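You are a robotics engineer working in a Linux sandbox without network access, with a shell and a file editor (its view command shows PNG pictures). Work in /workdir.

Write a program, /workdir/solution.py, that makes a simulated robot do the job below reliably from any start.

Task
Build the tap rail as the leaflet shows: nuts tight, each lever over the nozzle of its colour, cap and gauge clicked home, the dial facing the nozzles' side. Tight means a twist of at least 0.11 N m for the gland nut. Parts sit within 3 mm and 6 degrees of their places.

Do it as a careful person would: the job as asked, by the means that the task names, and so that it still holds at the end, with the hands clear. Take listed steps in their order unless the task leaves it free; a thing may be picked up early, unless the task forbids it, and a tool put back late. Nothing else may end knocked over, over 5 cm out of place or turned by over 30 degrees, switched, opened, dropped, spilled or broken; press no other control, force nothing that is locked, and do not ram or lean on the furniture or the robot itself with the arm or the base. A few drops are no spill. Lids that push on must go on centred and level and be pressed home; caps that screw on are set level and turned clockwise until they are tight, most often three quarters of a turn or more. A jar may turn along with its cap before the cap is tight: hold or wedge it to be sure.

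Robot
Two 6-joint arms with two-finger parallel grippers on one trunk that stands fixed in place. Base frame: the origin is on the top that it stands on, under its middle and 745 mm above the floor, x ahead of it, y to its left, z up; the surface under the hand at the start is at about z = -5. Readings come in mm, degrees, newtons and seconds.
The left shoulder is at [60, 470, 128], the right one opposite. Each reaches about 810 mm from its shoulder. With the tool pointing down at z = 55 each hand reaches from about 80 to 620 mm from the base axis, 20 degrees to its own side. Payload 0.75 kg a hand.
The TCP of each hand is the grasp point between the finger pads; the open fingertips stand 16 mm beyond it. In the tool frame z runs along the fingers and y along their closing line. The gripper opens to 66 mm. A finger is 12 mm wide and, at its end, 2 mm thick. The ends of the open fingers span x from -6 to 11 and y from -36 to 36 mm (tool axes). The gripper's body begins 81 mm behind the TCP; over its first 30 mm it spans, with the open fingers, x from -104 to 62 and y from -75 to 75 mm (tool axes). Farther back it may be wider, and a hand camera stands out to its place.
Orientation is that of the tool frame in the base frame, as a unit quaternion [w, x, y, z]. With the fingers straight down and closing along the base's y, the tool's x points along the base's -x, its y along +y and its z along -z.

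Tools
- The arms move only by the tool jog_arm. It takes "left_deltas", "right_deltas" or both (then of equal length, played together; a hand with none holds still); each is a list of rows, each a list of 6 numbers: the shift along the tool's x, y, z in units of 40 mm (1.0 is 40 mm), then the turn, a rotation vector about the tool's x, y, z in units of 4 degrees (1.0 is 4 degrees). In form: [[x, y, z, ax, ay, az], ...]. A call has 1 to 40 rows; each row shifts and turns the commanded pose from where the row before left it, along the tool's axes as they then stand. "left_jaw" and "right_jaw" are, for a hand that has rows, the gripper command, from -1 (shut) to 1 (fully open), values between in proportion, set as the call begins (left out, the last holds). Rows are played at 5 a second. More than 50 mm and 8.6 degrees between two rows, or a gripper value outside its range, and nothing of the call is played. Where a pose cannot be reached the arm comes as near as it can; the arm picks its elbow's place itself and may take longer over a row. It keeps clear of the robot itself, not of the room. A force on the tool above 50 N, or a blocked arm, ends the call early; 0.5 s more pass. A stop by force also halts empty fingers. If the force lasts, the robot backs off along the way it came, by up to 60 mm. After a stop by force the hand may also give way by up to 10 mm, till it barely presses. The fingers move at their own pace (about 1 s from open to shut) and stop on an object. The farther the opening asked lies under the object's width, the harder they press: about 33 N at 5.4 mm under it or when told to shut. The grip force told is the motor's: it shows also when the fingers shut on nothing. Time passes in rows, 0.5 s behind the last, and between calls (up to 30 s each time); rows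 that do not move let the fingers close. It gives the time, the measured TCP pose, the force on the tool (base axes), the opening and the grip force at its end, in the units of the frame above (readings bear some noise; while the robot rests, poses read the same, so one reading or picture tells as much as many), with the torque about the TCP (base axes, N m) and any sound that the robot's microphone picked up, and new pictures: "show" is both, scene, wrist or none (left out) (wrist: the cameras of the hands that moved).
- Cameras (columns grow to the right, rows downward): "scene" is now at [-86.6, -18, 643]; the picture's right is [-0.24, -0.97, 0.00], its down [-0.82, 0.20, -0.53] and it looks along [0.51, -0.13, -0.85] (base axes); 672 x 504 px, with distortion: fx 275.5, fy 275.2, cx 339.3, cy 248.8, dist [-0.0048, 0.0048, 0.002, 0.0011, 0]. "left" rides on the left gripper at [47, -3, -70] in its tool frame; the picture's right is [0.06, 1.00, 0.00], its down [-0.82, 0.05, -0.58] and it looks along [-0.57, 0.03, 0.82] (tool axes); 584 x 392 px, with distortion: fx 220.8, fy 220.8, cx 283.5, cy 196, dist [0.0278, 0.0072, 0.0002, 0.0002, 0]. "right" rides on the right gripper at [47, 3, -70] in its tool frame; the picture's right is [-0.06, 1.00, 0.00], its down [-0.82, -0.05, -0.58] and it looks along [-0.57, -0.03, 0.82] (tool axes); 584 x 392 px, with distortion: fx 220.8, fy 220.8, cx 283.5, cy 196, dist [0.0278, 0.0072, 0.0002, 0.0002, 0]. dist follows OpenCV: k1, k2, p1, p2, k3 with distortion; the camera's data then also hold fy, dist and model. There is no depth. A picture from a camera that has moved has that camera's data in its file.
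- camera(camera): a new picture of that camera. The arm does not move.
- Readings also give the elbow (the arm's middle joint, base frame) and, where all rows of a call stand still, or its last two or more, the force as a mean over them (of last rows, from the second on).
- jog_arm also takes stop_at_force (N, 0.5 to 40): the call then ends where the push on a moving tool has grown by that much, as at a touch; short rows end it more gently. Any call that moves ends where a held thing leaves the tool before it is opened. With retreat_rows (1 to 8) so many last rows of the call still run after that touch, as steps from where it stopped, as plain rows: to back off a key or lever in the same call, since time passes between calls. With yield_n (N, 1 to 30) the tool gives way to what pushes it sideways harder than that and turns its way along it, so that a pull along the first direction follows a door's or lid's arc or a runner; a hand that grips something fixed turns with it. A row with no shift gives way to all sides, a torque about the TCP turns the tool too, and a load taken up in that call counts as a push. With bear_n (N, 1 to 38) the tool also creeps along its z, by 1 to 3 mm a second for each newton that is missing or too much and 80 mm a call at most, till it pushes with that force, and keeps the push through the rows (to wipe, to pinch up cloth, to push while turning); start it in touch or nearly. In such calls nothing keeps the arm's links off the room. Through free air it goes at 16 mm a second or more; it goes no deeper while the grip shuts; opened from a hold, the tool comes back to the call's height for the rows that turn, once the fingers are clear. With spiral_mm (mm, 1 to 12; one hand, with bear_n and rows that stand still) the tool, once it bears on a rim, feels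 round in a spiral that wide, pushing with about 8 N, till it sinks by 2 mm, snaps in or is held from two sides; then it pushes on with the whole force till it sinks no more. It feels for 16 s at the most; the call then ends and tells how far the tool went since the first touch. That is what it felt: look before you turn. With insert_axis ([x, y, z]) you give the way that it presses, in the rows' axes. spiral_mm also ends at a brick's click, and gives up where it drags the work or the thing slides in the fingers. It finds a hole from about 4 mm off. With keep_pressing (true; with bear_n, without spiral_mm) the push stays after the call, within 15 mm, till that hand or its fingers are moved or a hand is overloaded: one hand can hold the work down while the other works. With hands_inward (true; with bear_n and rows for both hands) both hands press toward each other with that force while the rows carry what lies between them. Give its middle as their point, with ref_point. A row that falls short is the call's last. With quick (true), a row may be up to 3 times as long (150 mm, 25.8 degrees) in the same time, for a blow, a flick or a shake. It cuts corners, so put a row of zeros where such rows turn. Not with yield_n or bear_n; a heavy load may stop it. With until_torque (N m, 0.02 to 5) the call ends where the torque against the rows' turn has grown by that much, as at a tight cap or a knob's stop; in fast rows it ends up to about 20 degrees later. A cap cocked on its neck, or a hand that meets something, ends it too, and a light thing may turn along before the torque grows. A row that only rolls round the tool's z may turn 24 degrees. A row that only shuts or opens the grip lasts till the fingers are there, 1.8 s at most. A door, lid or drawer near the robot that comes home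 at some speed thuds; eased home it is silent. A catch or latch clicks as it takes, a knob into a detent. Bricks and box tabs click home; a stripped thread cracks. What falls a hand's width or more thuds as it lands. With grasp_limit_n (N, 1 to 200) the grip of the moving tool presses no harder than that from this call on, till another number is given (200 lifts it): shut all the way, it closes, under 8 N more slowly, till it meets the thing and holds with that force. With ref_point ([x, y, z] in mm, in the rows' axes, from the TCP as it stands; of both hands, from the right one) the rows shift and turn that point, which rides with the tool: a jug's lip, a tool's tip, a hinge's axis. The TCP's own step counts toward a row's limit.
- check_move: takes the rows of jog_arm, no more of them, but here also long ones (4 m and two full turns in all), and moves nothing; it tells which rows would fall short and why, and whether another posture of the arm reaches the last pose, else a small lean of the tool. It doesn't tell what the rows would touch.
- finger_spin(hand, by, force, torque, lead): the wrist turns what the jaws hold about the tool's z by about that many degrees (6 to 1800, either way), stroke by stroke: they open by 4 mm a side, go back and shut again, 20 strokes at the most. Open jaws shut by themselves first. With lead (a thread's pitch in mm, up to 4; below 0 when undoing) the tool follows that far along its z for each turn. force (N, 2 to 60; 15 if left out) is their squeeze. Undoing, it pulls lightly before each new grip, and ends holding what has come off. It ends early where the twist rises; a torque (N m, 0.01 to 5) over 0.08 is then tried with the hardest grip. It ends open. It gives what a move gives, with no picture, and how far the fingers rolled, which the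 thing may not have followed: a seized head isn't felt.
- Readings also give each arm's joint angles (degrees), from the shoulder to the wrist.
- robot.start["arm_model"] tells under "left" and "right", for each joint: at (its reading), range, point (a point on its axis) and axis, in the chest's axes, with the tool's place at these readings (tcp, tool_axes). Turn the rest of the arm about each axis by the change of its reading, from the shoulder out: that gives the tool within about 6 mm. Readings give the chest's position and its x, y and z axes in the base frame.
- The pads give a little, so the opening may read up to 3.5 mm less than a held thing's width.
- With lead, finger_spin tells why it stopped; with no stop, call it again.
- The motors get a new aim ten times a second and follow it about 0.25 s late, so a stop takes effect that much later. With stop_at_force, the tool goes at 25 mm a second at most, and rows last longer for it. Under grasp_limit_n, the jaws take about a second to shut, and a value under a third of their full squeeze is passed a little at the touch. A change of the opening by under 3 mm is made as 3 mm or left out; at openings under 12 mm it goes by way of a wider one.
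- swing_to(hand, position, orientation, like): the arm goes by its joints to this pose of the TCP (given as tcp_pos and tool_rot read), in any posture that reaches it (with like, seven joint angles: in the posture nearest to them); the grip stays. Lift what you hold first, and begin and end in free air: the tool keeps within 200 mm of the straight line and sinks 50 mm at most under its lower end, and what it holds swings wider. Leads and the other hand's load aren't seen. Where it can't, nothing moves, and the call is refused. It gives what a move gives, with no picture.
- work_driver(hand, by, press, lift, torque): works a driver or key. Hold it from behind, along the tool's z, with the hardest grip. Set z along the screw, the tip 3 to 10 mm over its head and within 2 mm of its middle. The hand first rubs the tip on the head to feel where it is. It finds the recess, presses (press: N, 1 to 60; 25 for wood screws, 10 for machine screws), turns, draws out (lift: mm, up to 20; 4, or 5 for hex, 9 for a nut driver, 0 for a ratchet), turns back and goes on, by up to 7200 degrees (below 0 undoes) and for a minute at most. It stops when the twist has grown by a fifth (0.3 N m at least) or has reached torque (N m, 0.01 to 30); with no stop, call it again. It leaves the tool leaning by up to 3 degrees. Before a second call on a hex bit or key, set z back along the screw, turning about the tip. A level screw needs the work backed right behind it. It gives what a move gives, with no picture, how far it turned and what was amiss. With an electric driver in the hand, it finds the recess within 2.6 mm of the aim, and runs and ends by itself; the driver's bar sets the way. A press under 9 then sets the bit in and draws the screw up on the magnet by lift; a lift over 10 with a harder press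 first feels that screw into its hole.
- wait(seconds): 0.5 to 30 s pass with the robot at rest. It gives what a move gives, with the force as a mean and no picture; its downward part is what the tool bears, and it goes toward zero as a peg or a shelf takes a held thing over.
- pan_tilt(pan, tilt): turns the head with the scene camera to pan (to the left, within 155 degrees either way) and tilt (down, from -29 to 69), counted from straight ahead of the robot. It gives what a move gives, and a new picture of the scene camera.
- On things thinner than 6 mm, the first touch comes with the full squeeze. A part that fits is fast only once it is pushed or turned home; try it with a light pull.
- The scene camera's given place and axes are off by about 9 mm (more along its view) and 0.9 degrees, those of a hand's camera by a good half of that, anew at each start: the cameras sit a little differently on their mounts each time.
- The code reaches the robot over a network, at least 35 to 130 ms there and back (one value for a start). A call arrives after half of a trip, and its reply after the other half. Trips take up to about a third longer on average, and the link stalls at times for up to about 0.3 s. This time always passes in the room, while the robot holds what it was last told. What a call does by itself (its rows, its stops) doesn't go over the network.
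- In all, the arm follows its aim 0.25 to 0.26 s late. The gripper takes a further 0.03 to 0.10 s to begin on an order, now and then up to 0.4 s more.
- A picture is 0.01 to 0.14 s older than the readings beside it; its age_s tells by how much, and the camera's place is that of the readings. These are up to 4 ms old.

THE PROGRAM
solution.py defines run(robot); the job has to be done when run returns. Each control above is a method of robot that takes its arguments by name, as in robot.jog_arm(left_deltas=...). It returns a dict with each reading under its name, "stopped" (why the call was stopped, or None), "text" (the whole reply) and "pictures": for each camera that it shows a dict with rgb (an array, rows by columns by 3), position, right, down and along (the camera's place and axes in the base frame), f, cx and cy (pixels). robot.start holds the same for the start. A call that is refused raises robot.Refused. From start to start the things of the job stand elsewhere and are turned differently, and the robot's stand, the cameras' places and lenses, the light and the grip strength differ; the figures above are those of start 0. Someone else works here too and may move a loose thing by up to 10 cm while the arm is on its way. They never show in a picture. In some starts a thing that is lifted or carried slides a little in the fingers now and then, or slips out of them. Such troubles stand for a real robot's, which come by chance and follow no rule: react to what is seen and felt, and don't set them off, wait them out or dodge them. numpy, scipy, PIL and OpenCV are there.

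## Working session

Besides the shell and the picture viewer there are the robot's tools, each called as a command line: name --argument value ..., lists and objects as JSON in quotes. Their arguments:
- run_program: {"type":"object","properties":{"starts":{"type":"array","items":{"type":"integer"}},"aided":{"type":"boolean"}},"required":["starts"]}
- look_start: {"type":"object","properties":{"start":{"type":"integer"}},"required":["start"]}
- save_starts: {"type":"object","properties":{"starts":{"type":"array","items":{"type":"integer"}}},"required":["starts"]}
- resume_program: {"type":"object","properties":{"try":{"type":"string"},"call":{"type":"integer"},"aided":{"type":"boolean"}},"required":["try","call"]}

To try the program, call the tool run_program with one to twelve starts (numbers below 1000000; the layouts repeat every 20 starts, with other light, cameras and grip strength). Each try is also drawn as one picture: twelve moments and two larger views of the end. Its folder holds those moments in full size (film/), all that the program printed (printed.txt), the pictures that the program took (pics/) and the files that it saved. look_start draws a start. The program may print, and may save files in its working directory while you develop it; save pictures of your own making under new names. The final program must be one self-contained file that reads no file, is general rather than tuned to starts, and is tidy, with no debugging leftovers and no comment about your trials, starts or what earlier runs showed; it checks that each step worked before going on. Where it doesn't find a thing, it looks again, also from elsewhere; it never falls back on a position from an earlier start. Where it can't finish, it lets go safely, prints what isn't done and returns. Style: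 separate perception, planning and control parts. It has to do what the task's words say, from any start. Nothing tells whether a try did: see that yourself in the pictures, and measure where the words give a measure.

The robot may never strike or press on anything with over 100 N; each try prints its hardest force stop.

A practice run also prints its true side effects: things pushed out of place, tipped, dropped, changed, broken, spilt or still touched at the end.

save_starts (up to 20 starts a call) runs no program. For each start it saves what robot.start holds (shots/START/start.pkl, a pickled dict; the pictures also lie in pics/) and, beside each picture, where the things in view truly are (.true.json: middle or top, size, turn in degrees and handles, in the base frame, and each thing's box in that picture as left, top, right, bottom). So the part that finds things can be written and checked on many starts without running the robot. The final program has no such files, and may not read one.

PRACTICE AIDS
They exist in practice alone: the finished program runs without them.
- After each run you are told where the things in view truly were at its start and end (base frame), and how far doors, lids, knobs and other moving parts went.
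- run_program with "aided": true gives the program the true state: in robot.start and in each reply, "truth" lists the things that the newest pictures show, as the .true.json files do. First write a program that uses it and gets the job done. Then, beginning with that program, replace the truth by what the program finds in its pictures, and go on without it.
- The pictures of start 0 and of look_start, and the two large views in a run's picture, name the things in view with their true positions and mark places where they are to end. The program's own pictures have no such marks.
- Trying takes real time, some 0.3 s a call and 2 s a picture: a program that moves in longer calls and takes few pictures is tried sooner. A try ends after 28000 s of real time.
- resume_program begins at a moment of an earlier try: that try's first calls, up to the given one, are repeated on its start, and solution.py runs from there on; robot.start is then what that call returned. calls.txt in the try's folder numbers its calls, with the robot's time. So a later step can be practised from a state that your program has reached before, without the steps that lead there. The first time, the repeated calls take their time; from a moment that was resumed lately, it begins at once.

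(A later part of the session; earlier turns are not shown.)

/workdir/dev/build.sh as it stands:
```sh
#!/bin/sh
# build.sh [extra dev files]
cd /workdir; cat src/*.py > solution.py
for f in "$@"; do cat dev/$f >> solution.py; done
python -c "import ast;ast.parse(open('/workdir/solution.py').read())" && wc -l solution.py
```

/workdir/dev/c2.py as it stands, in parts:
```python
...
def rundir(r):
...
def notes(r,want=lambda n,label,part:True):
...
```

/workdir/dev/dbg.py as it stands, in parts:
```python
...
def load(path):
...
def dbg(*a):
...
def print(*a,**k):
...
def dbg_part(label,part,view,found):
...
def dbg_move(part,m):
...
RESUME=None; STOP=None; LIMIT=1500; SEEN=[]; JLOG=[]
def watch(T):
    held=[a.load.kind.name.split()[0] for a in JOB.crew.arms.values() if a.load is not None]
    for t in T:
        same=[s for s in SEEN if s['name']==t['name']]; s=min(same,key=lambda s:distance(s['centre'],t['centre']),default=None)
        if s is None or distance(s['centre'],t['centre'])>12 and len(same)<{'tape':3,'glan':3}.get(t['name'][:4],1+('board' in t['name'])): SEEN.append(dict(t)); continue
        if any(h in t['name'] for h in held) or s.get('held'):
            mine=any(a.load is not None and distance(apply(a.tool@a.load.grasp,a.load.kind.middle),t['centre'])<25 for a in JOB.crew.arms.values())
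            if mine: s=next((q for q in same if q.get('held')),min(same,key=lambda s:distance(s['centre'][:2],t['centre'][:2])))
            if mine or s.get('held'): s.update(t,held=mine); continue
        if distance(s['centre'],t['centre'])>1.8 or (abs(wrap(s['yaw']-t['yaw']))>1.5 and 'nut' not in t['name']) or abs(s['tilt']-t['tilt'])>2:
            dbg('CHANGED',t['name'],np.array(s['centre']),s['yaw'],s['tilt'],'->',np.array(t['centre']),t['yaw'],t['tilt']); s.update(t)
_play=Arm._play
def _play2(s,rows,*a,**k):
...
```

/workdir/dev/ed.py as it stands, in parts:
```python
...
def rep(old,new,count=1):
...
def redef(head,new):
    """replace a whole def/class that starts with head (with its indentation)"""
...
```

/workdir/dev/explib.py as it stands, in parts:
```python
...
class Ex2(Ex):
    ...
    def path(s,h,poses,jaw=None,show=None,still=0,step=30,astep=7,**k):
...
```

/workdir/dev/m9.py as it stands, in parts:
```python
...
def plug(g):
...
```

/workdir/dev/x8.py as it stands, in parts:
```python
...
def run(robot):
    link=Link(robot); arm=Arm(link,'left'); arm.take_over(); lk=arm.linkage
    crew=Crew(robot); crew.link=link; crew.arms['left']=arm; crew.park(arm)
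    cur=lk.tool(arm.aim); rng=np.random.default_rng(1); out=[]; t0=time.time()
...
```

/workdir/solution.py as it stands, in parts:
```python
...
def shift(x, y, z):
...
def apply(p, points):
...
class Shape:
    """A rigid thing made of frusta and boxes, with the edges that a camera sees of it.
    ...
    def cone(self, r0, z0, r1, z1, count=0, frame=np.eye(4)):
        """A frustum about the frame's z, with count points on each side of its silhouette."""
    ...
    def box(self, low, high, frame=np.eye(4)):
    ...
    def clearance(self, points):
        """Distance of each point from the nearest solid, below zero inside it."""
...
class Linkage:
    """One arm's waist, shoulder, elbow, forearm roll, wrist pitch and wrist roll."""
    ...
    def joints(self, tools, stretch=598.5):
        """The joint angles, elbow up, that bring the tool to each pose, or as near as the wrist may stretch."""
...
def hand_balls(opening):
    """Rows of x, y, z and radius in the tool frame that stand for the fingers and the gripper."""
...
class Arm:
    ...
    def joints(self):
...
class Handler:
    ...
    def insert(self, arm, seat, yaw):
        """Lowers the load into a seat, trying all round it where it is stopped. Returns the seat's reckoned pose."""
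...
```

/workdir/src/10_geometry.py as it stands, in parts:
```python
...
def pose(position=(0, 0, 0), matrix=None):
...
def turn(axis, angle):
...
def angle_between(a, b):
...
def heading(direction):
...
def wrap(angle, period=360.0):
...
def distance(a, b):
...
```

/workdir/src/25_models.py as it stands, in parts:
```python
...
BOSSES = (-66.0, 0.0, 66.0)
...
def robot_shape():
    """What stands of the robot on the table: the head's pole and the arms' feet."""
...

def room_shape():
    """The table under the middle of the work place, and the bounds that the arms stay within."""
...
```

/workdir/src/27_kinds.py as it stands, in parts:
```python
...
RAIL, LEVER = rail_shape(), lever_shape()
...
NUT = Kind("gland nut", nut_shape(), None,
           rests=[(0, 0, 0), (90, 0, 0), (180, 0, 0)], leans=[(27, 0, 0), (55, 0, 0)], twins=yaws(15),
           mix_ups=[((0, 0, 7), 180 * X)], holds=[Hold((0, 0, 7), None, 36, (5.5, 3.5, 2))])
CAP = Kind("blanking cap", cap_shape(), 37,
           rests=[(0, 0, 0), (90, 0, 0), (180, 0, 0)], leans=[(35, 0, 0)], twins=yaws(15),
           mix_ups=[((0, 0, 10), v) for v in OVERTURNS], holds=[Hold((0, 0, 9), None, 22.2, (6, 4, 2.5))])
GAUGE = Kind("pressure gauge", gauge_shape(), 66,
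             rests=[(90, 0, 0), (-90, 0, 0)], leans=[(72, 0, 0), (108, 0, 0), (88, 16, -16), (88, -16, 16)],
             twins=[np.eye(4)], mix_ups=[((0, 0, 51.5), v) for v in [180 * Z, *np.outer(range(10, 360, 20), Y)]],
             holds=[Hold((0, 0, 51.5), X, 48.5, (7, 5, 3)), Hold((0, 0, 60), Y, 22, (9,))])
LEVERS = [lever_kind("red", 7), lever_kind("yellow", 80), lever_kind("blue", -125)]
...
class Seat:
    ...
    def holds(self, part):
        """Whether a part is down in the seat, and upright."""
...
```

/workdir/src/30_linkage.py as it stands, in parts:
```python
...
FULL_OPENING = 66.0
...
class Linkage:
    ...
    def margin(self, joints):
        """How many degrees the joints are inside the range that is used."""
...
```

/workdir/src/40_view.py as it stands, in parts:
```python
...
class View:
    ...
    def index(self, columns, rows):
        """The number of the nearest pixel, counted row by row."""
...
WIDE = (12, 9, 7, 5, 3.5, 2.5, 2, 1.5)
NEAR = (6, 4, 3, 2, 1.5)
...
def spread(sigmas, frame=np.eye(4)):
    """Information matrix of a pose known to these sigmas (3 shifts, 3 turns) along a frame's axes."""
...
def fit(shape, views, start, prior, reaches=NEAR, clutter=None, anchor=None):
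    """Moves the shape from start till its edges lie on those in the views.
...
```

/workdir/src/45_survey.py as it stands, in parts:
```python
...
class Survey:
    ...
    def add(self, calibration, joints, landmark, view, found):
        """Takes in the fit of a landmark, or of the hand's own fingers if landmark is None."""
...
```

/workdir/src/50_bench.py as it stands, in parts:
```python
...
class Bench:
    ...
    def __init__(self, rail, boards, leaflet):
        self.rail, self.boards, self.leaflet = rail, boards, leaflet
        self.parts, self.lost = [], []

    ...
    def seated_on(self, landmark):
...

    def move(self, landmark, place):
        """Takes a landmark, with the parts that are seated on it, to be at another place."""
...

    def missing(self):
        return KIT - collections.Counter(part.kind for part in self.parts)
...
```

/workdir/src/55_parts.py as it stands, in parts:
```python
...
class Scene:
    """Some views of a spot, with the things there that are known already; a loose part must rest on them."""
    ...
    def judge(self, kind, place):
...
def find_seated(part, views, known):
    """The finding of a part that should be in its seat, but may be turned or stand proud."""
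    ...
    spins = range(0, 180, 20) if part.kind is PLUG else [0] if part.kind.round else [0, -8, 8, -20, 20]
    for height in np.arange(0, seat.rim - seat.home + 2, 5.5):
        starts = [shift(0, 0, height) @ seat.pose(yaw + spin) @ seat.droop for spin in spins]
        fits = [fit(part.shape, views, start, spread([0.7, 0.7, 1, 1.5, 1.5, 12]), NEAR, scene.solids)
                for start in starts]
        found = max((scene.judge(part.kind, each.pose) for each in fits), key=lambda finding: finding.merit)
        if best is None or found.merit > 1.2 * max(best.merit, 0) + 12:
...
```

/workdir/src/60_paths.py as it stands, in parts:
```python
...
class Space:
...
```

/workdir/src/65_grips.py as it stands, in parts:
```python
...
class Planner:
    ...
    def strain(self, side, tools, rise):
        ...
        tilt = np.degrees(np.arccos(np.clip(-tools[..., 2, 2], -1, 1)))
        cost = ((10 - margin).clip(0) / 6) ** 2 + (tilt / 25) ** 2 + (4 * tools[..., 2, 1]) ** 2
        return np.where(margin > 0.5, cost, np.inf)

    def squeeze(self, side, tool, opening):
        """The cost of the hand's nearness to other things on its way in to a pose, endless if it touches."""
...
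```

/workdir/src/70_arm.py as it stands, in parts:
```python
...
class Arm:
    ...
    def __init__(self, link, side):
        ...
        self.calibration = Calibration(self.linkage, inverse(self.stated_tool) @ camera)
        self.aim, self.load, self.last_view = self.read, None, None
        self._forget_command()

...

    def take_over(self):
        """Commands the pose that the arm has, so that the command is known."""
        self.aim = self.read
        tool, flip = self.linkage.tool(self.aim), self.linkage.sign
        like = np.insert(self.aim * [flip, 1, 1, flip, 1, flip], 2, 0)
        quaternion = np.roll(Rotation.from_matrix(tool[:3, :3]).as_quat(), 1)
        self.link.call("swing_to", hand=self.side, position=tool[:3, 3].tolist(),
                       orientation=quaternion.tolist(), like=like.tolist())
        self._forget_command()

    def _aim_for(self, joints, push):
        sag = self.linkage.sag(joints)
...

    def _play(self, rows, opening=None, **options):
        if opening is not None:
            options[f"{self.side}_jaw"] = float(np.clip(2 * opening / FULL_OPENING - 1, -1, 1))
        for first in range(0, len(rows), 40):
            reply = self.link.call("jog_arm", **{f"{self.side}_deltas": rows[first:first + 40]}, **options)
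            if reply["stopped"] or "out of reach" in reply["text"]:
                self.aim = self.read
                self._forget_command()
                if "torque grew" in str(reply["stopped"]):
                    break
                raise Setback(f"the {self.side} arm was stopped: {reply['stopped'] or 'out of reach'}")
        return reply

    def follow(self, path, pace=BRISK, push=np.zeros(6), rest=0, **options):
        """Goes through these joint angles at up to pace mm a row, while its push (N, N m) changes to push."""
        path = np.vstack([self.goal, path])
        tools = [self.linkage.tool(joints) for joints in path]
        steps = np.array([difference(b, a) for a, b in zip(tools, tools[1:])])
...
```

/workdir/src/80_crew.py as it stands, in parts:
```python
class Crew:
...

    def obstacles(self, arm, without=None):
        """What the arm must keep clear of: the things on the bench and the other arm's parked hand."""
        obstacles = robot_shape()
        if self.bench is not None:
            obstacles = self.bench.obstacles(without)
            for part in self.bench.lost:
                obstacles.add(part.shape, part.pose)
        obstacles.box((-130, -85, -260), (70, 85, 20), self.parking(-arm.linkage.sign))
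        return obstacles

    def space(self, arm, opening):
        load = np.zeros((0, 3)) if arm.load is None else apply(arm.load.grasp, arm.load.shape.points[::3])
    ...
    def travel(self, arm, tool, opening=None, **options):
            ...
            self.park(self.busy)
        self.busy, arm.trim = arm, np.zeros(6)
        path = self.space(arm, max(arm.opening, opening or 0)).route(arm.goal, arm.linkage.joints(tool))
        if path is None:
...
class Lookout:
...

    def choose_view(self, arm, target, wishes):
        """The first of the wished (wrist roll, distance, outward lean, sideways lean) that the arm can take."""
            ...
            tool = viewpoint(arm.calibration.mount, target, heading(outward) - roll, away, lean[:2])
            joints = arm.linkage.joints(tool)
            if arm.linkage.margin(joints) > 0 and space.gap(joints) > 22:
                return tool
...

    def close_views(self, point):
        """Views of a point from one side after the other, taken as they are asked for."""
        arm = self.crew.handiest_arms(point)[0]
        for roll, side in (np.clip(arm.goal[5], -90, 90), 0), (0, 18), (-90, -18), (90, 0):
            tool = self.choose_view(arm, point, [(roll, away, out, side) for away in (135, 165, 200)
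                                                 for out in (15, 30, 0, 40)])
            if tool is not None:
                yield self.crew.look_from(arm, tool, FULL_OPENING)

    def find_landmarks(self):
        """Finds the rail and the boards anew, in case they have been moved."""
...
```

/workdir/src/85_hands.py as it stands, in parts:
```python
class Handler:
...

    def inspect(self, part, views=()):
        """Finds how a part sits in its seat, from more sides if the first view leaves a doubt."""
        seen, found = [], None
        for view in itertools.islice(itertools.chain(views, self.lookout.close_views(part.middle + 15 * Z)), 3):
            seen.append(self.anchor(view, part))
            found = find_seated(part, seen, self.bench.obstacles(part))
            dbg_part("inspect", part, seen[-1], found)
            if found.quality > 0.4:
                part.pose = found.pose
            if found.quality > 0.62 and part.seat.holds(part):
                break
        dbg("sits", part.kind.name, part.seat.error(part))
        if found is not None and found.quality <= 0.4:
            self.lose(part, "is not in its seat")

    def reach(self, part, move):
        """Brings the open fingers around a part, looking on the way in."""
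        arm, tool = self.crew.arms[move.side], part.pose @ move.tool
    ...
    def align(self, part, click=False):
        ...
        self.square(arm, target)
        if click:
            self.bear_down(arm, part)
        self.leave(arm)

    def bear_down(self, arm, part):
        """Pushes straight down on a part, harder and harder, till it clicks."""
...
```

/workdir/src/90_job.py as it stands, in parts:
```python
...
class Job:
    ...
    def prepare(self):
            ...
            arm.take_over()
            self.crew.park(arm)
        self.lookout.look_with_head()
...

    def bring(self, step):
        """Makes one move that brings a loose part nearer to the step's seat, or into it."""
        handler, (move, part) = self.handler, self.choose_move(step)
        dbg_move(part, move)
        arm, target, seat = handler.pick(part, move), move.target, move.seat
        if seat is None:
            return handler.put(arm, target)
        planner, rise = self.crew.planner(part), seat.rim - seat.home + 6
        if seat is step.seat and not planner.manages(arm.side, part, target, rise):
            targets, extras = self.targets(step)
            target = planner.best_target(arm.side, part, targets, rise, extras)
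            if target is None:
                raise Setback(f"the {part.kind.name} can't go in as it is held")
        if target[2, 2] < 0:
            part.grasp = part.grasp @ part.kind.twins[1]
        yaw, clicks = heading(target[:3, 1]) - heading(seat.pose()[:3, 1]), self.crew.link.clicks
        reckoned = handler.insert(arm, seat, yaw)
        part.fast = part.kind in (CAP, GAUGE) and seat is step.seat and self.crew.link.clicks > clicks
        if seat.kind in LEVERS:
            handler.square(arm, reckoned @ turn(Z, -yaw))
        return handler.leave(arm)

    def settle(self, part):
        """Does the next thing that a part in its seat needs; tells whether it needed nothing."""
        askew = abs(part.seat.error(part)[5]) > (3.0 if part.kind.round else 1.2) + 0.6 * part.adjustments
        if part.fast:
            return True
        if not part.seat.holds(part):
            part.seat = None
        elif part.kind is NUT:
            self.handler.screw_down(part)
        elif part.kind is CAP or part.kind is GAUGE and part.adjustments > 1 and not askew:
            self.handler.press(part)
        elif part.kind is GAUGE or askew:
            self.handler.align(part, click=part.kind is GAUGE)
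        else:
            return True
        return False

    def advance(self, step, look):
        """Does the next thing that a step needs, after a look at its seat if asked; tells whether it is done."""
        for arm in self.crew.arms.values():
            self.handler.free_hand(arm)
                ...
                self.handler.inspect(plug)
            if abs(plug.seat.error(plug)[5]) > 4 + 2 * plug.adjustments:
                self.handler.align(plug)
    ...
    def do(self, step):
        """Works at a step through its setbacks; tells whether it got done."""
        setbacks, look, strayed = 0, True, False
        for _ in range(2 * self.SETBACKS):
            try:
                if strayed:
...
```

```bash
cd /workdir/dev && cat > j4.py <<'E'
import numpy as np,sys,glob,re,pickle
sys.path.insert(0,'/workdir')
from solution import *
import builtins; print=builtins.print
np.set_printoptions(suppress=True,linewidth=220,precision=0)
O=pickle.load(open('/workdir/runs/026_start0/cm.pkl','rb')); lk=Linkage('left')
B=[];G=[]
for T,t in O:
    rows=[int(x) for x in re.findall(r'row (\d+): the arm would meet',t)]
    if rows: z=150-10*max(min(rows)-4,0); B.append(shift(0,0,z)@T); G.append(shift(0,0,z+10)@T)
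    elif 'every' in t: G.append(T)
b=hand_balls(66)
PB=np.array([apply(T,b[:,:3]) for T in B]); PG=np.array([apply(T,b[:,:3]) for T in G])
res=[]
for x0,x1,hy,h,r in itertools.product((-140,),(165,170,176,182),(105,110,116,122),(50,60,70,80,90),(60,76)):
    s=Shape(); s.box((x0,470-hy,-10),(x1,470+hy,h)); s.cone(r,22,r,165,0,shift(60,470,0))
    gb=(s.clearance(PB.reshape(-1,3)).reshape(len(B),-1)-b[:,3]).min(1); gg=(s.clearance(PG.reshape(-1,3)).reshape(len(G),-1)-b[:,3]).min(1)
    res.append(((gb>0).sum()*2+(gg<0).sum(),(gb>0).sum(),(gg<0).sum(),x0,x1,hy,h,r,np.sort(gb)[-8:]))
for r in sorted(res,key=lambda r:r[0])[:10]: print(r)
for r in sorted(res,key=lambda r:r[1]*100+r[2])[:4]: print(r)
_,_,_,x0,x1,hy,h,r,_=sorted(res,key=lambda r:r[0])[0]
s=Shape(); s.box((x0,470-hy,-10),(x1,470+hy,h)); s.cone(r,22,r,165,0,shift(60,470,0))
for T,P in zip(B,PB):
    g=s.clearance(P)-b[:,3]
    if g.min()>0: print(lk.joints(T),T[:3,3],g.min().round(),b[g.argmin()],P[g.argmin()])
E
python3 j4.py
```

```text
(np.int64(57), np.int64(6), np.int64(45), -140, 170, 110, 80, 60, array([ -1.,  -1.,   1.,   2.,   3.,   4.,   6., 173.]))
(np.int64(60), np.int64(6), np.int64(48), -140, 170, 110, 80, 76, array([ -1.,  -1.,   1.,   2.,   3.,   4.,   6., 173.]))
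(np.int64(62), np.int64(13), np.int64(36), -140, 165, 110, 80, 60, array([  1.,   1.,   2.,   2.,   4.,   5.,   6., 173.]))
(np.int64(64), np.int64(12), np.int64(40), -140, 165, 110, 80, 76, array([  1.,   1.,   2.,   2.,   4.,   5.,   6., 173.]))
(np.int64(64), np.int64(10), np.int64(44), -140, 170, 105, 80, 60, array([  2.,   2.,   3.,   3.,   3.,   4.,   6., 178.]))
(np.int64(65), np.int64(9), np.int64(47), -140, 170, 105, 80, 76, array([  1.,   2.,   3.,   3.,   3.,   4.,   6., 178.]))
(np.int64(65), np.int64(6), np.int64(53), -140, 176, 110, 80, 60, array([ -1.,  -1.,   1.,   2.,   3.,   3.,   6., 173.]))
(np.int64(66), np.int64(4), np.int64(58), -140, 165, 105, 90, 60, array([ -2.,  -2.,  -2.,  -0.,   0.,   0.,   1., 178.]))
(np.int64(68), np.int64(17), np.int64(34), -140, 165, 105, 80, 60, array([  2.,   2.,   3.,   3.,   4.,   5.,   6., 178.]))
(np.int64(68), np.int64(15), np.int64(38), -140, 165, 105, 80, 76, array([  2.,   2.,   3.,   3.,   4.,   5.,   6., 178.]))
(np.int64(77), np.int64(1), np.int64(75), -140, 170, 110, 90, 60, array([ -5.,  -5.,  -5.,  -4.,  -4.,  -4.,  -3., 173.]))
(np.int64(78), np.int64(1), np.int64(76), -140, 170, 110, 90, 76, array([ -5.,  -5.,  -5.,  -4.,  -4.,  -4.,  -3., 173.]))
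(np.int64(83), np.int64(1), np.int64(81), -140, 176, 110, 90, 60, array([ -7.,  -7.,  -7.,  -6.,  -5.,  -4.,  -4., 173.]))
(np.int64(84), np.int64(1), np.int64(82), -140, 176, 110, 90, 76, array([ -7.,  -7.,  -7.,  -6.,  -5.,  -4.,  -4., 173.]))
[-18. -28. 160.  28.  33.  44.] [265. 457.  39.] 3.0 [-12. -66. -93.  14.] [171. 427.  97.]
[-41. -12. 140.  -3.  87. 131.] [144. 381.  86.] 1.0 [  9. -34.  18.   0.] [143. 419.  81.]
[ -6. -21. 156. -10.  35.  93.] [249. 429.  19.] 4.0 [ 12. -66. -93.  14.] [170. 453.  98.]
[ -89.    7.  132.   -1.   94. -106.] [ 57. 337.  72.] 6.0 [ 9. 34. 18.  0.] [ 39. 369.  86.]
[-99. -16. 141.  -4.  84. 121.] [ 26. 347.  87.] 2.0 [  9. -34.  18.   0.] [ 54. 373.  82.]
[ -70.   26.  111.  -70.   53. -133.] [68. 14. 27.] 173.0 [-106.  -18. -124.   21.] [109. 166.  73.]
```

```bash
cd /workdir/runs/025_start1 && grep -v "CHANGED [tg][al][pa][en]" log.txt | awk '$1>=136 && $1<=186' | cut -c1-150;  grep -h "CHANGED tap rail" ../025_start*/log.txt | cut -c1-120
```

```text
136 in hand gland nut q 0.79 210 [0.0 -0.0 -0.6 0.4 -0.1 -0.1] yaw0 tilt1 T[2.3 0.2 1.0] yaw46 tilt0
137 in hand gland nut q 0.66 150 [0.1 -0.0 0.3 0.3 0.7 -0.7] yaw-49 tilt1 T[4.8 0.3 1.9] yaw-4 tilt1
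138 in hand gland nut q 0.69 165 [0.0 -0.0 -0.0 0.0 -0.1 -0.1] yaw-49 tilt0 T[4.3 -0.1 1.4] yaw-4 tilt0
139    low 31 [-0.0 1.2 29.9] Fz 2
140    low 31 [-0.1 1.1 28.8] Fz 1
141    low 31 [-0.2 0.9 26.9] Fz 0
142    low 31 [-0.6 -1.1 26.9] Fz 0
143    low 31 [-0.6 0.1 26.7] Fz -1
144    low 28 [-0.5 0.4 24.3] Fz -1
145    low 25 [0.3 -2.4 23.3] Fz 2
146    low 22 [0.4 0.0 18.8] Fz 1
147    low 17 [0.6 -1.0 16.8] Fz 1
148    low 12 [-0.1 0.4 11.0] Fz 2
149    low 7 [0.2 -0.7 7.3] Fz 3
150    low 4 [-0.1 0.2 3.6] Fz 2
151    low 1 [-0.1 0.1 1.2] Fz 2
151 hop 0 1.17
154 inspect gland nut q 0.78 120 [0.2 0.2 -2.0 -0.5 0.7 29.9] yaw-19 tilt1 T[4.8 -0.7 3.0] yaw-4 tilt0
154 sits gland nut [0.1 0.3 0.3 -0.6 0.5 -0.0]
160 stroke err [0.2 -1.1 -1.5 -0.5 -0.2 0.2] F [-1.0 -3.9 5.4] T 0.05 w 34.70 roll 160
167 stroke err [0.0 1.0 -4.9 0.2 -0.1 0.1] F [-1.5 -5.3 0.3] T 0.00 w 34.50 roll 160
172 stroke err [-0.1 0.4 -5.2 -0.2 -0.0 0.7] F [-1.2 -1.5 -0.1] T 0.05 w 34.70 roll 159
178   ! jog_arm stopped in row 9 (right hand): the torque grew by the amount asked; the commanded pose is now the measured one
178 stroke err [0.0 0.0 0.0 0.0 0.0 0.0] F [-1.0 0.4 3.4] T -0.14 w 34.70 roll -18
179 more err [-0.0 -0.1 0.1 -0.0 0.0 2.0] F [-1.0 -1.9 -12.6] T 0.11 w 34.70 roll -18
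180 more err [-0.5 -1.1 0.2 -0.4 0.2 2.4] F [-1.3 -2.7 -15.8] T 0.11 w 34.70 roll -16
181 more err [-0.5 -1.1 0.2 -0.4 0.2 2.5] F [0.7 0.7 -13.7] T 0.16 w 34.70 roll -15
182 more err [-0.5 -1.1 0.2 -0.3 0.2 2.5] F [0.3 1.4 -14.0] T 0.19 w 34.70 roll -13
183 more err [-0.5 -1.1 0.2 -0.4 0.3 2.3] F [0.9 0.9 -12.7] T 0.22 w 34.70 roll -10
184 more err [-0.5 -1.1 0.2 -0.4 0.3 2.8] F [0.7 -1.4 -13.8] T 0.20 w 34.70 roll -9
185 more err [-0.5 -1.1 0.2 -0.4 0.3 2.3] F [0.7 0.5 -12.9] T 0.14 w 34.70 roll -6
186 more err [-0.5 -1.1 0.2 -0.3 0.3 3.6] F [2.0 2.7 -9.3] T 0.40 w 34.70 roll -6
216 CHANGED tap rail [272.0 -47.0 27.0] -19.00 0 -> [272.0 -49.0 27.0] -19.00 0
282 CHANGED tap rail [272.0 -49.0 27.0] -19.00 0 -> [273.0 -52.0 27.0] -20.00 0
784 CHANGED tap rail [273.0 -52.0 27.0] -20.00 0 -> [272.0 -54.0 27.0] -21.00 0
186 CHANGED tap rail [343.0 81.0 26.0] -40.00 0 -> [346.0 77.0 26.0] -41.00 0
257 CHANGED tap rail [346.0 77.0 26.0] -41.00 0 -> [348.0 76.0 26.0] -42.00 0
327 CHANGED tap rail [348.0 76.0 26.0] -42.00 0 -> [354.0 75.0 26.0] -44.00 0
526 CHANGED tap rail [354.0 75.0 26.0] -44.00 0 -> [352.0 78.0 26.0] -44.00 0
541 CHANGED tap rail [352.0 78.0 26.0] -44.00 0 -> [350.0 81.0 26.0] -44.00 0
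```

```bash
cd /workdir/dev && cat > /tmp/e.py <<'E'
from ed import *
rep("""        self.aim, self.load, self.last_view = self.read, None, None
""","""        self.aim, self.aim_known, self.load, self.last_view = self.read, False, None, None
""")
redef('    def take_over(','''
    def take_over(self):
        """Commands the pose that the arm has, so that the command, from which all rows count, is known."""
        self._forget_command()
        aim, flip = self._aim_for(self.goal, self.push), self.linkage.sign
        tool, like = self.linkage.tool(aim), np.insert(aim * [flip, 1, 1, flip, 1, flip], 2, 0)
        quaternion = np.roll(Rotation.from_matrix(tool[:3, :3]).as_quat(), 1)
        self.link.call("swing_to", hand=self.side, position=tool[:3, 3].tolist(),
                       orientation=quaternion.tolist(), like=like.tolist())
        self.aim, self.aim_known = aim, True
''')
redef('    def _play(','''
    def _play(self, rows, opening=None, **options):
        if opening is not None:
            options[f"{self.side}_jaw"] = float(np.clip(2 * opening / FULL_OPENING - 1, -1, 1))
        for first in range(0, len(rows), 40):
            before = self.read
            reply = self.link.call("jog_arm", **{f"{self.side}_deltas": rows[first:first + 40]}, **options)
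            if reply["stopped"] or "out of reach" in reply["text"]:
                # A stop leaves the command where the arm then was, before it sagged.
                self.aim, self.aim_known = self.read, False
                self._forget_command()
                if "torque grew" not in str(reply["stopped"]):
                    raise Setback(f"the {self.side} arm was stopped: {reply['stopped'] or 'out of reach'}")
                self.aim[:5] = before[:5]
                break
        return reply
''')
rep("""        self.busy, arm.trim = arm, np.zeros(6)
""","""        if not arm.aim_known:
            with contextlib.suppress(Setback):
                arm.take_over()
        self.busy, arm.trim = arm, np.zeros(6)
""")
rep("""            arm.take_over()
            self.crew.park(arm)""","""            self.crew.park(arm)""")
rep('''def room_shape():''','''def keep_out_shape():
    """The room around its pole and its feet into which the robot lets no hand go."""
    s = robot_shape()
    s.cone(50, 25, 50, 650)
    for y in (-470, 470):
        s.box((-140, y - 110, 0), (170, y + 110, 88))
    return s


def room_shape():''')
redef('    def obstacles(self, arm, without=None):','''
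    def obstacles(self, arm, without=None):
        """What the arm must keep clear of: the robot, the other arm's parked hand and the things on the bench."""
        obstacles = keep_out_shape()
        obstacles.box((-130, -85, -260), (70, 85, 20), self.parking(-arm.linkage.sign))
        if self.bench is not None:
            obstacles.add(self.bench.obstacles(without))
            for part in self.bench.lost:
                obstacles.add(part.shape, part.pose)
        return obstacles
''')
# shunned grips
rep("""        self.parts, self.lost = [], []""","""        self.parts, self.lost, self.failed_grips = [], [], []""")
rep("""        cost = ((10 - margin).clip(0) / 6) ** 2 + (tilt / 25) ** 2 + (4 * tools[..., 2, 1]) ** 2
""","""        cost = ((10 - margin).clip(0) / 6) ** 2 + (tilt / 25) ** 2 + (4 * tools[..., 2, 1]) ** 2
        for failed in self.bench.failed_grips:
            cost += 5 * (np.abs(tools - failed) < [0.4, 0.4, 0.4, 30]).all((-2, -1))
""")
E
python3 /tmp/e.py 2>&1 | tail -3; PYTHONPATH=. python3 /tmp/e.py
```

```text
  File "/tmp/e.py", line 1, in <module>
    from ed import *
ModuleNotFoundError: No module named 'ed'
```

```bash
cd /workdir/dev && cat > /tmp/e.py <<'E'
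from ed import *
rep("cost += 5 * (np.abs(tools - failed)","cost += 3 * (np.abs(tools - failed)")
rep('''    def missing(self):''','''    @contextlib.contextmanager
    def trying(self, tool):
        """Notes a pose of the hand as one to shun if the work there meets a setback."""
        try:
            yield
        except Setback:
            self.failed_grips.append(tool)
            raise

    def missing(self):''')
redef('    def bring(','''
    def bring(self, step):
        """Makes one move that brings a loose part nearer to the step's seat, or into it."""
        bench, (move, part) = self.crew.bench, self.choose_move(step)
        dbg_move(part, move)
        with bench.trying(part.pose @ move.tool):
            arm = self.handler.pick(part, move)
        with bench.trying(move.target @ move.tool):
            if move.seat is None:
                self.handler.put(arm, move.target)
            else:
                self.set_in(step, arm, move.seat, move.target)

    def set_in(self, step, arm, seat, target):
        """Sets the arm's load into the step's seat or a holder, and lets go of it."""
        part, planner, rise = arm.load, self.crew.planner(arm.load), seat.rim - seat.home + 6
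        if seat is step.seat and not planner.manages(arm.side, part, target, rise):
            targets, extras = self.targets(step)
            target = planner.best_target(arm.side, part, targets, rise, extras)
            if target is None:
                raise Setback(f"the {part.kind.name} can't go in as it is held")
        if target[2, 2] < 0:
            part.grasp = part.grasp @ part.kind.twins[1]
        yaw, clicks = heading(target[:3, 1]) - heading(seat.pose()[:3, 1]), self.crew.link.clicks
        reckoned = self.handler.insert(arm, seat, yaw)
        part.fast = part.kind in (CAP, GAUGE) and seat is step.seat and self.crew.link.clicks > clicks
        if seat.kind in LEVERS:
            self.handler.square(arm, reckoned @ turn(Z, -yaw))
        self.handler.leave(arm)
''')
s=open('dbg.py').read()
a=s.index('def watch(T):'); b=s.index('_play=Arm._play')
s=s[:a]+'''def watch(T):
    held=[a.load.kind.name.split()[0] for a in JOB.crew.arms.values() if a.load is not None]
    for t in T:
        k=t['name'].split()[0]
        if k in('taper','gland') or 'leaflet' in t['name']: continue
        key=t['name']+(str(t['centre'][1]>0) if 'board' in t['name'] else ''); s=SEEN.get(key)
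        if k in held: SEEN.pop(key,None); continue
        if s is None: SEEN[key]=dict(t); continue
        if distance(s['centre'],t['centre'])>1.8 or abs(wrap(s['yaw']-t['yaw']))>1.5 or abs(s['tilt']-t['tilt'])>2:
            dbg('CHANGED',t['name'],np.array(s['centre']),s['yaw'],s['tilt'],'->',np.array(t['centre']),t['yaw'],t['tilt']); s.update(t)
'''+s[b:]
s=s.replace('SEEN=[]','SEEN={}')
open('dbg.py','w').write(s)
E
PYTHONPATH=. python3 /tmp/e.py; cat c2.py nv.py
```

```text
import sys,pickle,json,time,glob,os
sys.path.insert(0,'/workdir/dev')
for _f in sorted(glob.glob('/workdir/src/*.py')): exec(compile(open(_f).read(),_f,'exec'))
exec(compile(open('/workdir/dev/dbg.py').read(),'/workdir/dev/dbg.py','exec'))
from viewlog import sheet
np.set_printoptions(suppress=True,linewidth=200,precision=2)
def toolpose(r,h):
    q=r[h+'_tool_rot']; return pose(r[h+'_tcp_pos'],Rotation.from_quat([*q[1:],q[0]]).as_matrix())
def overlay(shape,view,T,scale=3,pad=15,size=None,clutter=None,gamma=.7):
    e=match_edges(shape,T,view,2,clutter); uv=e.pixels
    if len(uv)==0: uv=view.project(T[:3,3])[None].clip(0,view.size-1)
    lo=np.maximum(uv.min(0)-pad,0).astype(int);hi=(uv.max(0)+pad).astype(int)
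    if size:
        c=(lo+hi)//2; r=max(hi-lo)//2+1; lo=np.maximum(c-r,0);hi=lo+2*r; scale=size/(2*r)
    im=(255*(view.rgb[lo[1]:hi[1],lo[0]:hi[0]]/255.)**gamma).astype(np.uint8)
    im=cv2.resize(im,None,fx=scale,fy=scale,interpolation=cv2.INTER_CUBIC)
    for p,o,t in zip((uv-lo+.5)*scale-.5,e.offset,e.trust):
        cv2.circle(im,(int(p[0]*16),int(p[1]*16)),18,(0,255,0) if abs(o)<.7 and t>.4 else (255,0,255),-1,cv2.LINE_AA,4)
    return im
def dark_mask(view):
    g=cv2.GaussianBlur(view.rgb.max(2).astype(np.float32),(0,0),1.5)
    m=(g<40).astype(np.uint8); m[:135]=0; m[:, 235:335]=0
    m=cv2.morphologyEx(m,cv2.MORPH_OPEN,np.ones((9,9),np.uint8))
    n,l=cv2.connectedComponents(m); keep=set(l[-1][l[-1]>0])|set(l[200:,0][l[200:,0]>0])|set(l[200:,-1][l[200:,-1]>0])
    return cv2.dilate(np.isin(l,list(keep)).astype(np.uint8),np.ones((7,7),np.uint8))>0
def geofit(make,g,free,obs,reaches=(4,3,3,2,2,2,1.5,1.5),sig=2.,quiet=False):
    """obs: list of dict(view,T,anchor,prior)"""
    g=dict(g); g0=dict(g)
    for reach in reaches:
        sh=make(g); H=np.zeros((len(free),)*2); b=np.zeros(len(free)); sh2=[make({**g,k:g[k]+.01}) for k in free]
        for o in obs:
            v=o['view']; f=fit(sh,[v],o['T'],o['prior'],(reach,reach),anchor=o['anchor']); T=o['T']=f.pose; o['s']=f.support
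            e=match_edges(sh,T,v,reach); eye=apply(inverse(T),v.eye); P0=sh.outline(eye)[0]; w0=visible_outline(sh,T,v)[0]
            if len(w0)==0: continue
            idx=np.argmin(((apply(T,P0)[None]-w0[:,None])**2).sum(2),1)
            G=np.stack([(((s2.outline(eye)[0]-P0)[idx]@T[:3,:3].T)/.01*e.jacobian[:,:3]).sum(1) for s2 in sh2],1); J=e.jacobian
            w=e.trust*e.length/8/((.3*reach)**2+e.offset**2)
            A=J.T@(w[:,None]*J)+o['prior'];B=J.T@(w[:,None]*G)
            H+=G.T@(w[:,None]*G)-B.T@np.linalg.solve(A,B); b+=G.T@(w*e.offset)-B.T@np.linalg.solve(A,J.T@(w*e.offset)-o['prior']@difference(T,o['anchor']))
        H+=np.eye(len(free))/sig**2; b-=np.array([g[k]-g0[k] for k in free])/sig**2
        for k,x in zip(free,np.linalg.solve(H,b)): g[k]+=1.3*x
    sd=np.sqrt(np.diag(np.linalg.inv(H)))
    if not quiet: print(' '.join(f'{k}={g[k]:.2f}({s:.1f})' for k,s in zip(free,sd)),'support',np.round([o['s'] for o in obs],2))
    return g
def plot(series,title='',size=(300,260),xr=None,yr=None):
    """series: (x,y,colour(s),style) style 'o','x','-'"""
    W,H=size; im=np.full((H,W,3),255,np.uint8); xs=np.concatenate([np.ravel(s[0]) for s in series]); ys=np.concatenate([np.ravel(s[1]) for s in series])
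    x0,x1=xr or (xs.min(),xs.max()+1e-6); y0,y1=yr or (ys.min(),ys.max()+1e-6); P=lambda x,y:(int(35+(x-x0)/(x1-x0)*(W-45)),int(H-20-(y-y0)/(y1-y0)*(H-45)))
    for lo,hi,ax in((x0,x1,0),(y0,y1,1)):
        st=10**np.floor(np.log10((hi-lo)/2.5)); st*=[k for k in(1,2,5,10) if (hi-lo)/st/k<8][0]
        for t in np.arange(np.ceil(lo/st)*st,hi,st):
            a,b=(P(t,y0),P(t,y1)) if ax==0 else (P(x0,t),P(x1,t)); cv2.line(im,a,b,(215,)*3); cv2.putText(im,f'{round(t,3):g}',(a[0]-8,H-5) if ax==0 else (0,a[1]+4),0,.36,(0,0,0))
    for x,y,c,st in series:
        p=[P(a,b) for a,b in zip(x,y)]; cs=c if np.ndim(c)==2 else [c]*len(p)
        if st=='-': cv2.polylines(im,[np.array(p)],False,c,1,cv2.LINE_AA)
        else:
            for q,k in zip(p,cs): k=tuple(int(u) for u in k); cv2.circle(im,q,3,k,-1) if st=='o' else cv2.drawMarker(im,q,k,cv2.MARKER_TILTED_CROSS,7,1)
    cv2.putText(im,title,(40,14),0,.45,(0,0,0)); return ('',im)

def rundir(r):
    a,b=str(r).split('_'); return f'/workdir/runs/{int(a):03d}_start{b}'
Note=collections.namedtuple('Note','run n label shape view pose old part')
def notes(r,want=lambda n,label,part:True):
    for f in sorted(glob.glob(rundir(r)+'/notes*.pkl')):
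        N,P=load(f); V={}
        for n,label,shape,(k,vp),T,old,part in N:
            if not want(n,label,part): continue
            if k not in V:
                p=dict(P[k]); p['rgb']=cv2.imdecode(p['rgb'],1); V[k]=View(p,vp); V[k].covered=np.unpackbits(p['covered']).reshape(V[k].covered.shape)>0; V[k].closing_line=p.get('cl',np.zeros(4)); V[k].half_gap=p.get('hg',0)
            yield Note(r,n,label,shape,V[k].seen_from(vp),T,old,part)
from c2 import *
# nv.py run 'expr on n,label,name' [size cols pad]
a=sys.argv; size=eval(a[3]) if len(a)>3 else 330; cols=int(a[4]) if len(a)>4 else 4; pad=int(a[5]) if len(a)>5 else 15
ims=[]
for r in a[1].split(','):
  for N in notes(r,lambda n,label,part:eval(a[2],dict(n=n,label=label,name=part.kind.name if part else ''))):
    ims.append((f'{N.n} {N.label}',overlay(N.shape,N.view,N.pose,size=size,pad=pad) if size>5 else overlay(N.shape,N.view,N.pose,scale=size,pad=1000)))
sheet(ims[:24],'/workdir/v.png',min(cols,len(ims)))
```

```bash
cd /workdir/dev && cat > l1.py <<'E'
from c2 import *
import re
def seated(part,view,known,tp):
    seat=part.seat; scene=Scene([view],known,part.middle,loose=False); yaw=seat.error(part)[5]; out=[]
    for h,t in (0,0),(3,3),(6,8),(11,0):
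        start=shift(0,0,h)@seat.pose(yaw)@seat.droop@turn(X,t)
        f=fit(part.shape,[view],start,spread([.7,.7,tp[0],tp[1],1.5,12],seat.pose()),NEAR,scene.solids); j=scene.judge(part.kind,f.pose)
        p=copy.copy(part); p.pose=f.pose; e=seat.error(p); out.append(f'{j.merit:4.0f} z{e[2]:4.1f} t{e[3]:4.1f} y{e[5]:4.1f}')
    return ' |'.join(out)
for r in sys.argv[1].split(','):
    L=open(rundir(r)+'/log.txt').read().split('\n')
    for N in notes(r,lambda n,label,part:label in('inspect','locate') and part.kind in LEVERS and part.seat is not None):
        l=[x for x in L if x.startswith(f'{N.n} {N.label} ')][0]
        if float(re.search(r' q (\S+)',l)[1])<.4: continue
        rail=N.part.seat.base; sh=Shape().add(RAIL)
        for x in BOSSES: sh.add(NUT.shape,shift(x,0,46))
        f=fit(sh,[N.view],rail.pose,spread([3,3,.1,.05,.05,1]),WIDE[2:]); rail.pose=f.pose; N.part.pose=N.pose
        print(r,N.n,re.search(r' (\S+)\] yaw\S+ (tilt\d+)$',l).groups(),round(angle_between(N.view.eye-N.part.middle,Z)),seated(N.part,N.view,Shape().add(sh,rail.pose),(2,3)))
E
python3 l1.py 25_1,25_3,25_4,25_22
```

```text
25_1 347 ('5.7', 'tilt14') 7  107 z 3.0 t 8.1 y-0.0 | 120 z 4.8 t10.9 y 0.1 | 117 z 7.3 t14.2 y 0.3 |  60 z11.5 t 6.4 y 0.9
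25_1 398 ('3.2', 'tilt175') 11  170 z 0.7 t 4.9 y-3.0 | 169 z 1.5 t 7.1 y-3.0 | 167 z 4.0 t12.3 y-2.8 | 153 z 6.4 t 8.3 y-3.0
25_1 399 ('2.8', 'tilt175') 12  147 z 1.3 t 5.2 y-3.0 | 155 z 2.0 t 7.2 y-2.9 | 154 z 4.1 t11.6 y-2.8 | 146 z 6.3 t 8.4 y-3.0
25_1 400 ('2.9', 'tilt175') 15  174 z 0.8 t 3.8 y-3.3 | 173 z 1.0 t 5.1 y-3.2 | 158 z 1.6 t 8.7 y-3.2 |  73 z10.2 t 9.3 y-3.9
25_1 410 ('5.6', 'tilt169') 12  151 z 4.1 t 5.0 y-1.9 | 149 z 4.9 t 7.5 y-2.0 | 149 z 6.8 t12.3 y-2.1 | 144 z 9.2 t 8.0 y-1.9
25_1 411 ('5.3', 'tilt169') 12  174 z 4.4 t 7.0 y-2.0 | 171 z 5.1 t 8.5 y-2.0 | 174 z 6.6 t11.9 y-1.9 | 158 z 7.7 t 9.3 y-2.0
25_1 412 ('5.2', 'tilt169') 17  171 z 5.3 t 6.7 y-2.1 | 174 z 5.6 t 7.6 y-2.1 | 182 z 6.3 t11.0 y-2.1 | 175 z 5.9 t 7.9 y-2.1
25_3 376 ('3.0', 'tilt5') 2  162 z 0.3 t 5.7 y 1.0 | 164 z 1.6 t 7.7 y 1.1 | 165 z 3.7 t10.8 y 1.1 | 164 z 3.9 t 9.2 y 0.9
25_3 401 ('1.9', 'tilt5') 9  186 z 1.2 t 4.0 y 2.5 | 192 z 2.1 t 5.5 y 2.5 | 185 z 3.5 t 9.2 y 2.6 | 164 z 6.7 t 7.1 y 2.5
25_3 403 ('2.8', 'tilt5') 20  136 z 0.3 t 4.7 y 2.8 | 133 z 1.4 t 5.6 y 2.8 | 111 z 2.9 t 7.9 y 3.0 | 115 z 4.6 t 3.5 y 3.2
25_3 404 ('3.2', 'tilt5') 26  145 z 0.0 t 5.4 y 2.6 | 147 z 0.6 t 5.9 y 2.7 |  49 z 5.8 t13.7 y 2.3 |  -8 z10.5 t 8.4 y 2.1
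25_3 515 ('4.3', 'tilt172') 11  158 z 3.3 t 3.9 y-0.5 | 158 z 4.3 t 6.3 y-0.6 | 155 z 6.3 t11.8 y-0.5 | 133 z 7.1 t 6.8 y-0.5
25_3 937 ('2.4', 'tilt175') 21  156 z 1.7 t 7.4 y 0.3 | 150 z 2.5 t 9.8 y 0.3 | 147 z 3.5 t12.3 y 0.2 |  57 z 9.2 t 7.0 y-0.6
25_4 341 ('2.5', 'tilt175') 27  124 z 0.5 t 5.3 y 0.7 | 126 z 1.3 t 5.9 y 0.7 |  85 z 4.4 t10.4 y 0.7 |  26 z 9.2 t 4.1 y 1.1
25_4 362 ('2.4', 'tilt6') 30  142 z 0.6 t 4.8 y 0.5 | 141 z 0.8 t 5.2 y 0.5 | 132 z 2.3 t 9.7 y 0.2 |  29 z11.0 t 7.0 y 0.7
25_4 489 ('2.1', 'tilt175') 26  213 z 1.1 t 5.4 y 1.3 | 214 z 1.6 t 5.8 y 1.2 | 167 z 3.3 t 9.6 y 0.6 | 127 z 6.0 t 8.3 y 1.2
25_4 490 ('2.5', 'tilt175') 22  130 z 0.4 t 5.4 y 0.8 | 131 z 1.2 t 5.9 y 0.7 | 127 z 2.3 t 6.9 y 0.7 | 108 z 4.9 t 5.2 y 1.0
25_4 491 ('2.5', 'tilt175') 28  173 z 0.3 t 5.0 y 1.0 | 173 z 0.7 t 5.3 y 1.0 | 167 z 1.3 t 6.0 y 1.0 |   3 z 9.3 t 6.2 y 1.4
25_4 501 ('2.7', 'tilt175') 22  129 z 0.2 t 5.6 y-0.0 | 125 z 1.2 t 6.3 y-0.1 | 124 z 2.3 t 7.2 y-0.2 | 106 z 4.8 t 5.4 y-0.0
25_4 502 ('2.0', 'tilt5') 27  202 z 1.3 t 5.7 y 0.1 | 202 z 1.8 t 6.0 y 0.0 |  79 z 5.7 t13.3 y-0.1 |  25 z10.6 t 8.3 y-0.7
25_22 415 ('1.7', 'tilt5') 14  129 z 1.0 t 5.1 y-0.3 | 129 z 1.6 t 7.6 y-0.3 | 117 z 4.6 t11.9 y-0.0 |  64 z 8.0 t 4.9 y 0.3
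25_22 439 ('2.3', 'tilt5') 30  151 z 0.1 t 4.9 y 0.4 | 145 z 0.8 t 5.5 y 0.3 |  67 z 4.1 t10.5 y 0.3 |  -7 z11.5 t 7.0 y 0.2
25_22 459 ('1.8', 'tilt5') 30  124 z 1.4 t 5.9 y 1.6 | 124 z 2.0 t 6.1 y 1.6 |  52 z 4.9 t10.8 y 1.5 |  -8 z11.9 t 7.0 y 1.3
25_22 460 ('1.7', 'tilt5') 21  127 z 1.5 t 5.9 y 1.4 | 118 z 2.5 t 6.8 y 1.4 | 111 z 3.6 t 7.7 y 1.4 |  80 z 5.8 t 5.3 y 1.3
25_22 461 ('1.9', 'tilt5') 29  144 z 0.8 t 5.4 y 1.2 | 147 z 1.0 t 5.6 y 1.2 |  99 z 3.8 t 9.9 y 1.4 |  -2 z 9.7 t 8.1 y 0.3
25_22 475 ('2.1', 'tilt5') 21  131 z 0.9 t 5.3 y-0.3 | 130 z 1.7 t 5.9 y-0.2 | 126 z 2.7 t 7.2 y-0.2 | 102 z 5.2 t 2.2 y-0.1
25_22 566 ('2.3', 'tilt5') 27  184 z 0.1 t 5.0 y 0.4 | 149 z 1.6 t 9.3 y-0.6 | 133 z 3.0 t12.6 y-1.1 |  72 z12.0 t 9.2 y 0.9
25_22 567 ('1.9', 'tilt5') 26  180 z 0.7 t 5.0 y-0.2 | 165 z 2.9 t11.6 y-1.2 | 165 z 3.3 t12.7 y-1.3 |  61 z11.9 t14.2 y 2.1
25_22 568 ('2.7', 'tilt5') 26  149 z-0.3 t 5.3 y-1.0 | 150 z-0.1 t 5.5 y-0.8 | 146 z 2.5 t14.4 y-1.1 |   4 z 9.5 t 6.7 y-1.4
```

```bash
cd /workdir/dev && cat > /tmp/e.py <<'E'
from ed import *
rep("""        fits = [fit(part.shape, views, start, spread([0.7, 0.7, 1, 1.5, 1.5, 12]), NEAR, scene.solids)
                for start in starts]
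""","""        fits = [fit(part.shape, views, start, prior, NEAR, scene.solids) for start in starts]
""")
rep("""    for height in np.arange(0, seat.rim - seat.home + 2, 5.5):""","""    prior = spread([0.7, 0.7, *((2, 3) if part.kind in LEVERS else (1, 1.5)), 1.5, 12], seat.pose())
    for height in np.arange(0, seat.rim - seat.home + 2, 5.5):""")
rep("def choose_view(self, arm, target, wishes):","def choose_view(self, arm, target, wishes, least_slant=0.0):")
rep("""            joints = arm.linkage.joints(tool)
            if arm.linkage.margin(joints) > 0 and space.gap(joints) > 22:""","""            joints, slant = arm.linkage.joints(tool), angle_between((tool @ arm.calibration.mount)[:3, 3] - target, Z)
            if slant >= least_slant and arm.linkage.margin(joints) > 0 and space.gap(joints) > 22:""")
redef('    def close_views(','''
    def close_views(self, point):
        """Slanting views of a point from one side after the other, taken as they are asked for."""
        arm = self.crew.handiest_arms(point)[0]
        for roll, side in (np.clip(arm.goal[5], -90, 90), 0), (0, 22), (-90, -18), (90, 0):
            wishes = [(roll, away, out, side) for away in (135, 165, 200) for out in (15, -15, 30, 0, 40)]
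            tool = self.choose_view(arm, point, wishes, least_slant=24)
            if tool is not None:
                yield self.crew.look_from(arm, tool, FULL_OPENING)
''')
redef('    def inspect(','''
    def inspect(self, part, views=()):
        """Finds how a part sits in its seat, from more sides if the first view leaves a doubt."""
        seen, found = [], None
        for view in itertools.islice(itertools.chain(views, self.lookout.close_views(part.middle + 15 * Z)), 3):
            seen.append(self.anchor(view, part))
            found = find_seated(part, seen, self.bench.obstacles(part))
            dbg_part("inspect", part, seen[-1], found)
            if found.quality > 0.4:
                part.pose = found.pose
            telling = part.kind not in LEVERS or angle_between(view.eye - part.middle, Z) > 22
            if found.quality > 0.62 and telling and part.seat.holds(part):
                break
        dbg("sits", part.kind.name, part.seat.error(part))
        if found is not None and found.quality <= 0.4 and not self.bench.captive(part):
            self.lose(part, "is not in its seat")
''')
rep('''    def move(self, landmark, place):''','''    def captive(self, part):
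        """Whether a seated part is held in by another that is fast on top of it."""
        return any(other.fast and other.seat.x == part.seat.x and other.seat.home > part.seat.home
                   for other in self.seated_on(part.seat.base))

    def move(self, landmark, place):''')
rep("""        if click:
            self.bear_down(arm, part)
        self.leave(arm)""","""        if click:
            self.bear_down(arm, part)
        elif part.kind in LEVERS:
            self.lower(arm, target)
        self.leave(arm)""")
redef('    def settle(','''
    def settle(self, part):
        """Does the next thing that a part in its seat needs; tells whether it needed nothing."""
        _, _, height, _, _, yaw = part.seat.error(part)
        askew = abs(yaw) > (3.0 if part.kind.round or part.fast else 1.2) + 0.6 * part.adjustments
        proud = part.kind in LEVERS and height > 2.3 + 0.4 * part.adjustments
        if part.fast and (part.kind is not GAUGE or not askew):
            return True
        if not part.fast and not part.seat.holds(part):
            part.seat = None
        elif part.kind is NUT:
            self.handler.screw_down(part)
        elif part.kind is CAP or part.kind is GAUGE and part.adjustments > 1 and not askew:
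            self.handler.press(part)
        elif part.kind is GAUGE or askew or proud:
            self.handler.align(part, click=part.kind is GAUGE and not part.fast)
        else:
            return True
        return False
''')
rep("> 4 + 2 * plug.adjustments:","> 12 + 4 * plug.adjustments:")
rep("""        setbacks, look, strayed = 0, True, False
""","""        setbacks, look, strayed = 0, True, False
        self.crew.bench.failed_grips.clear()
""")
E
PYTHONPATH=. python3 /tmp/e.py; cd ..; sh dev/build.sh dbg.py; python dev/names.py
```

```text
2615 solution.py
unused globals {'os'}
```

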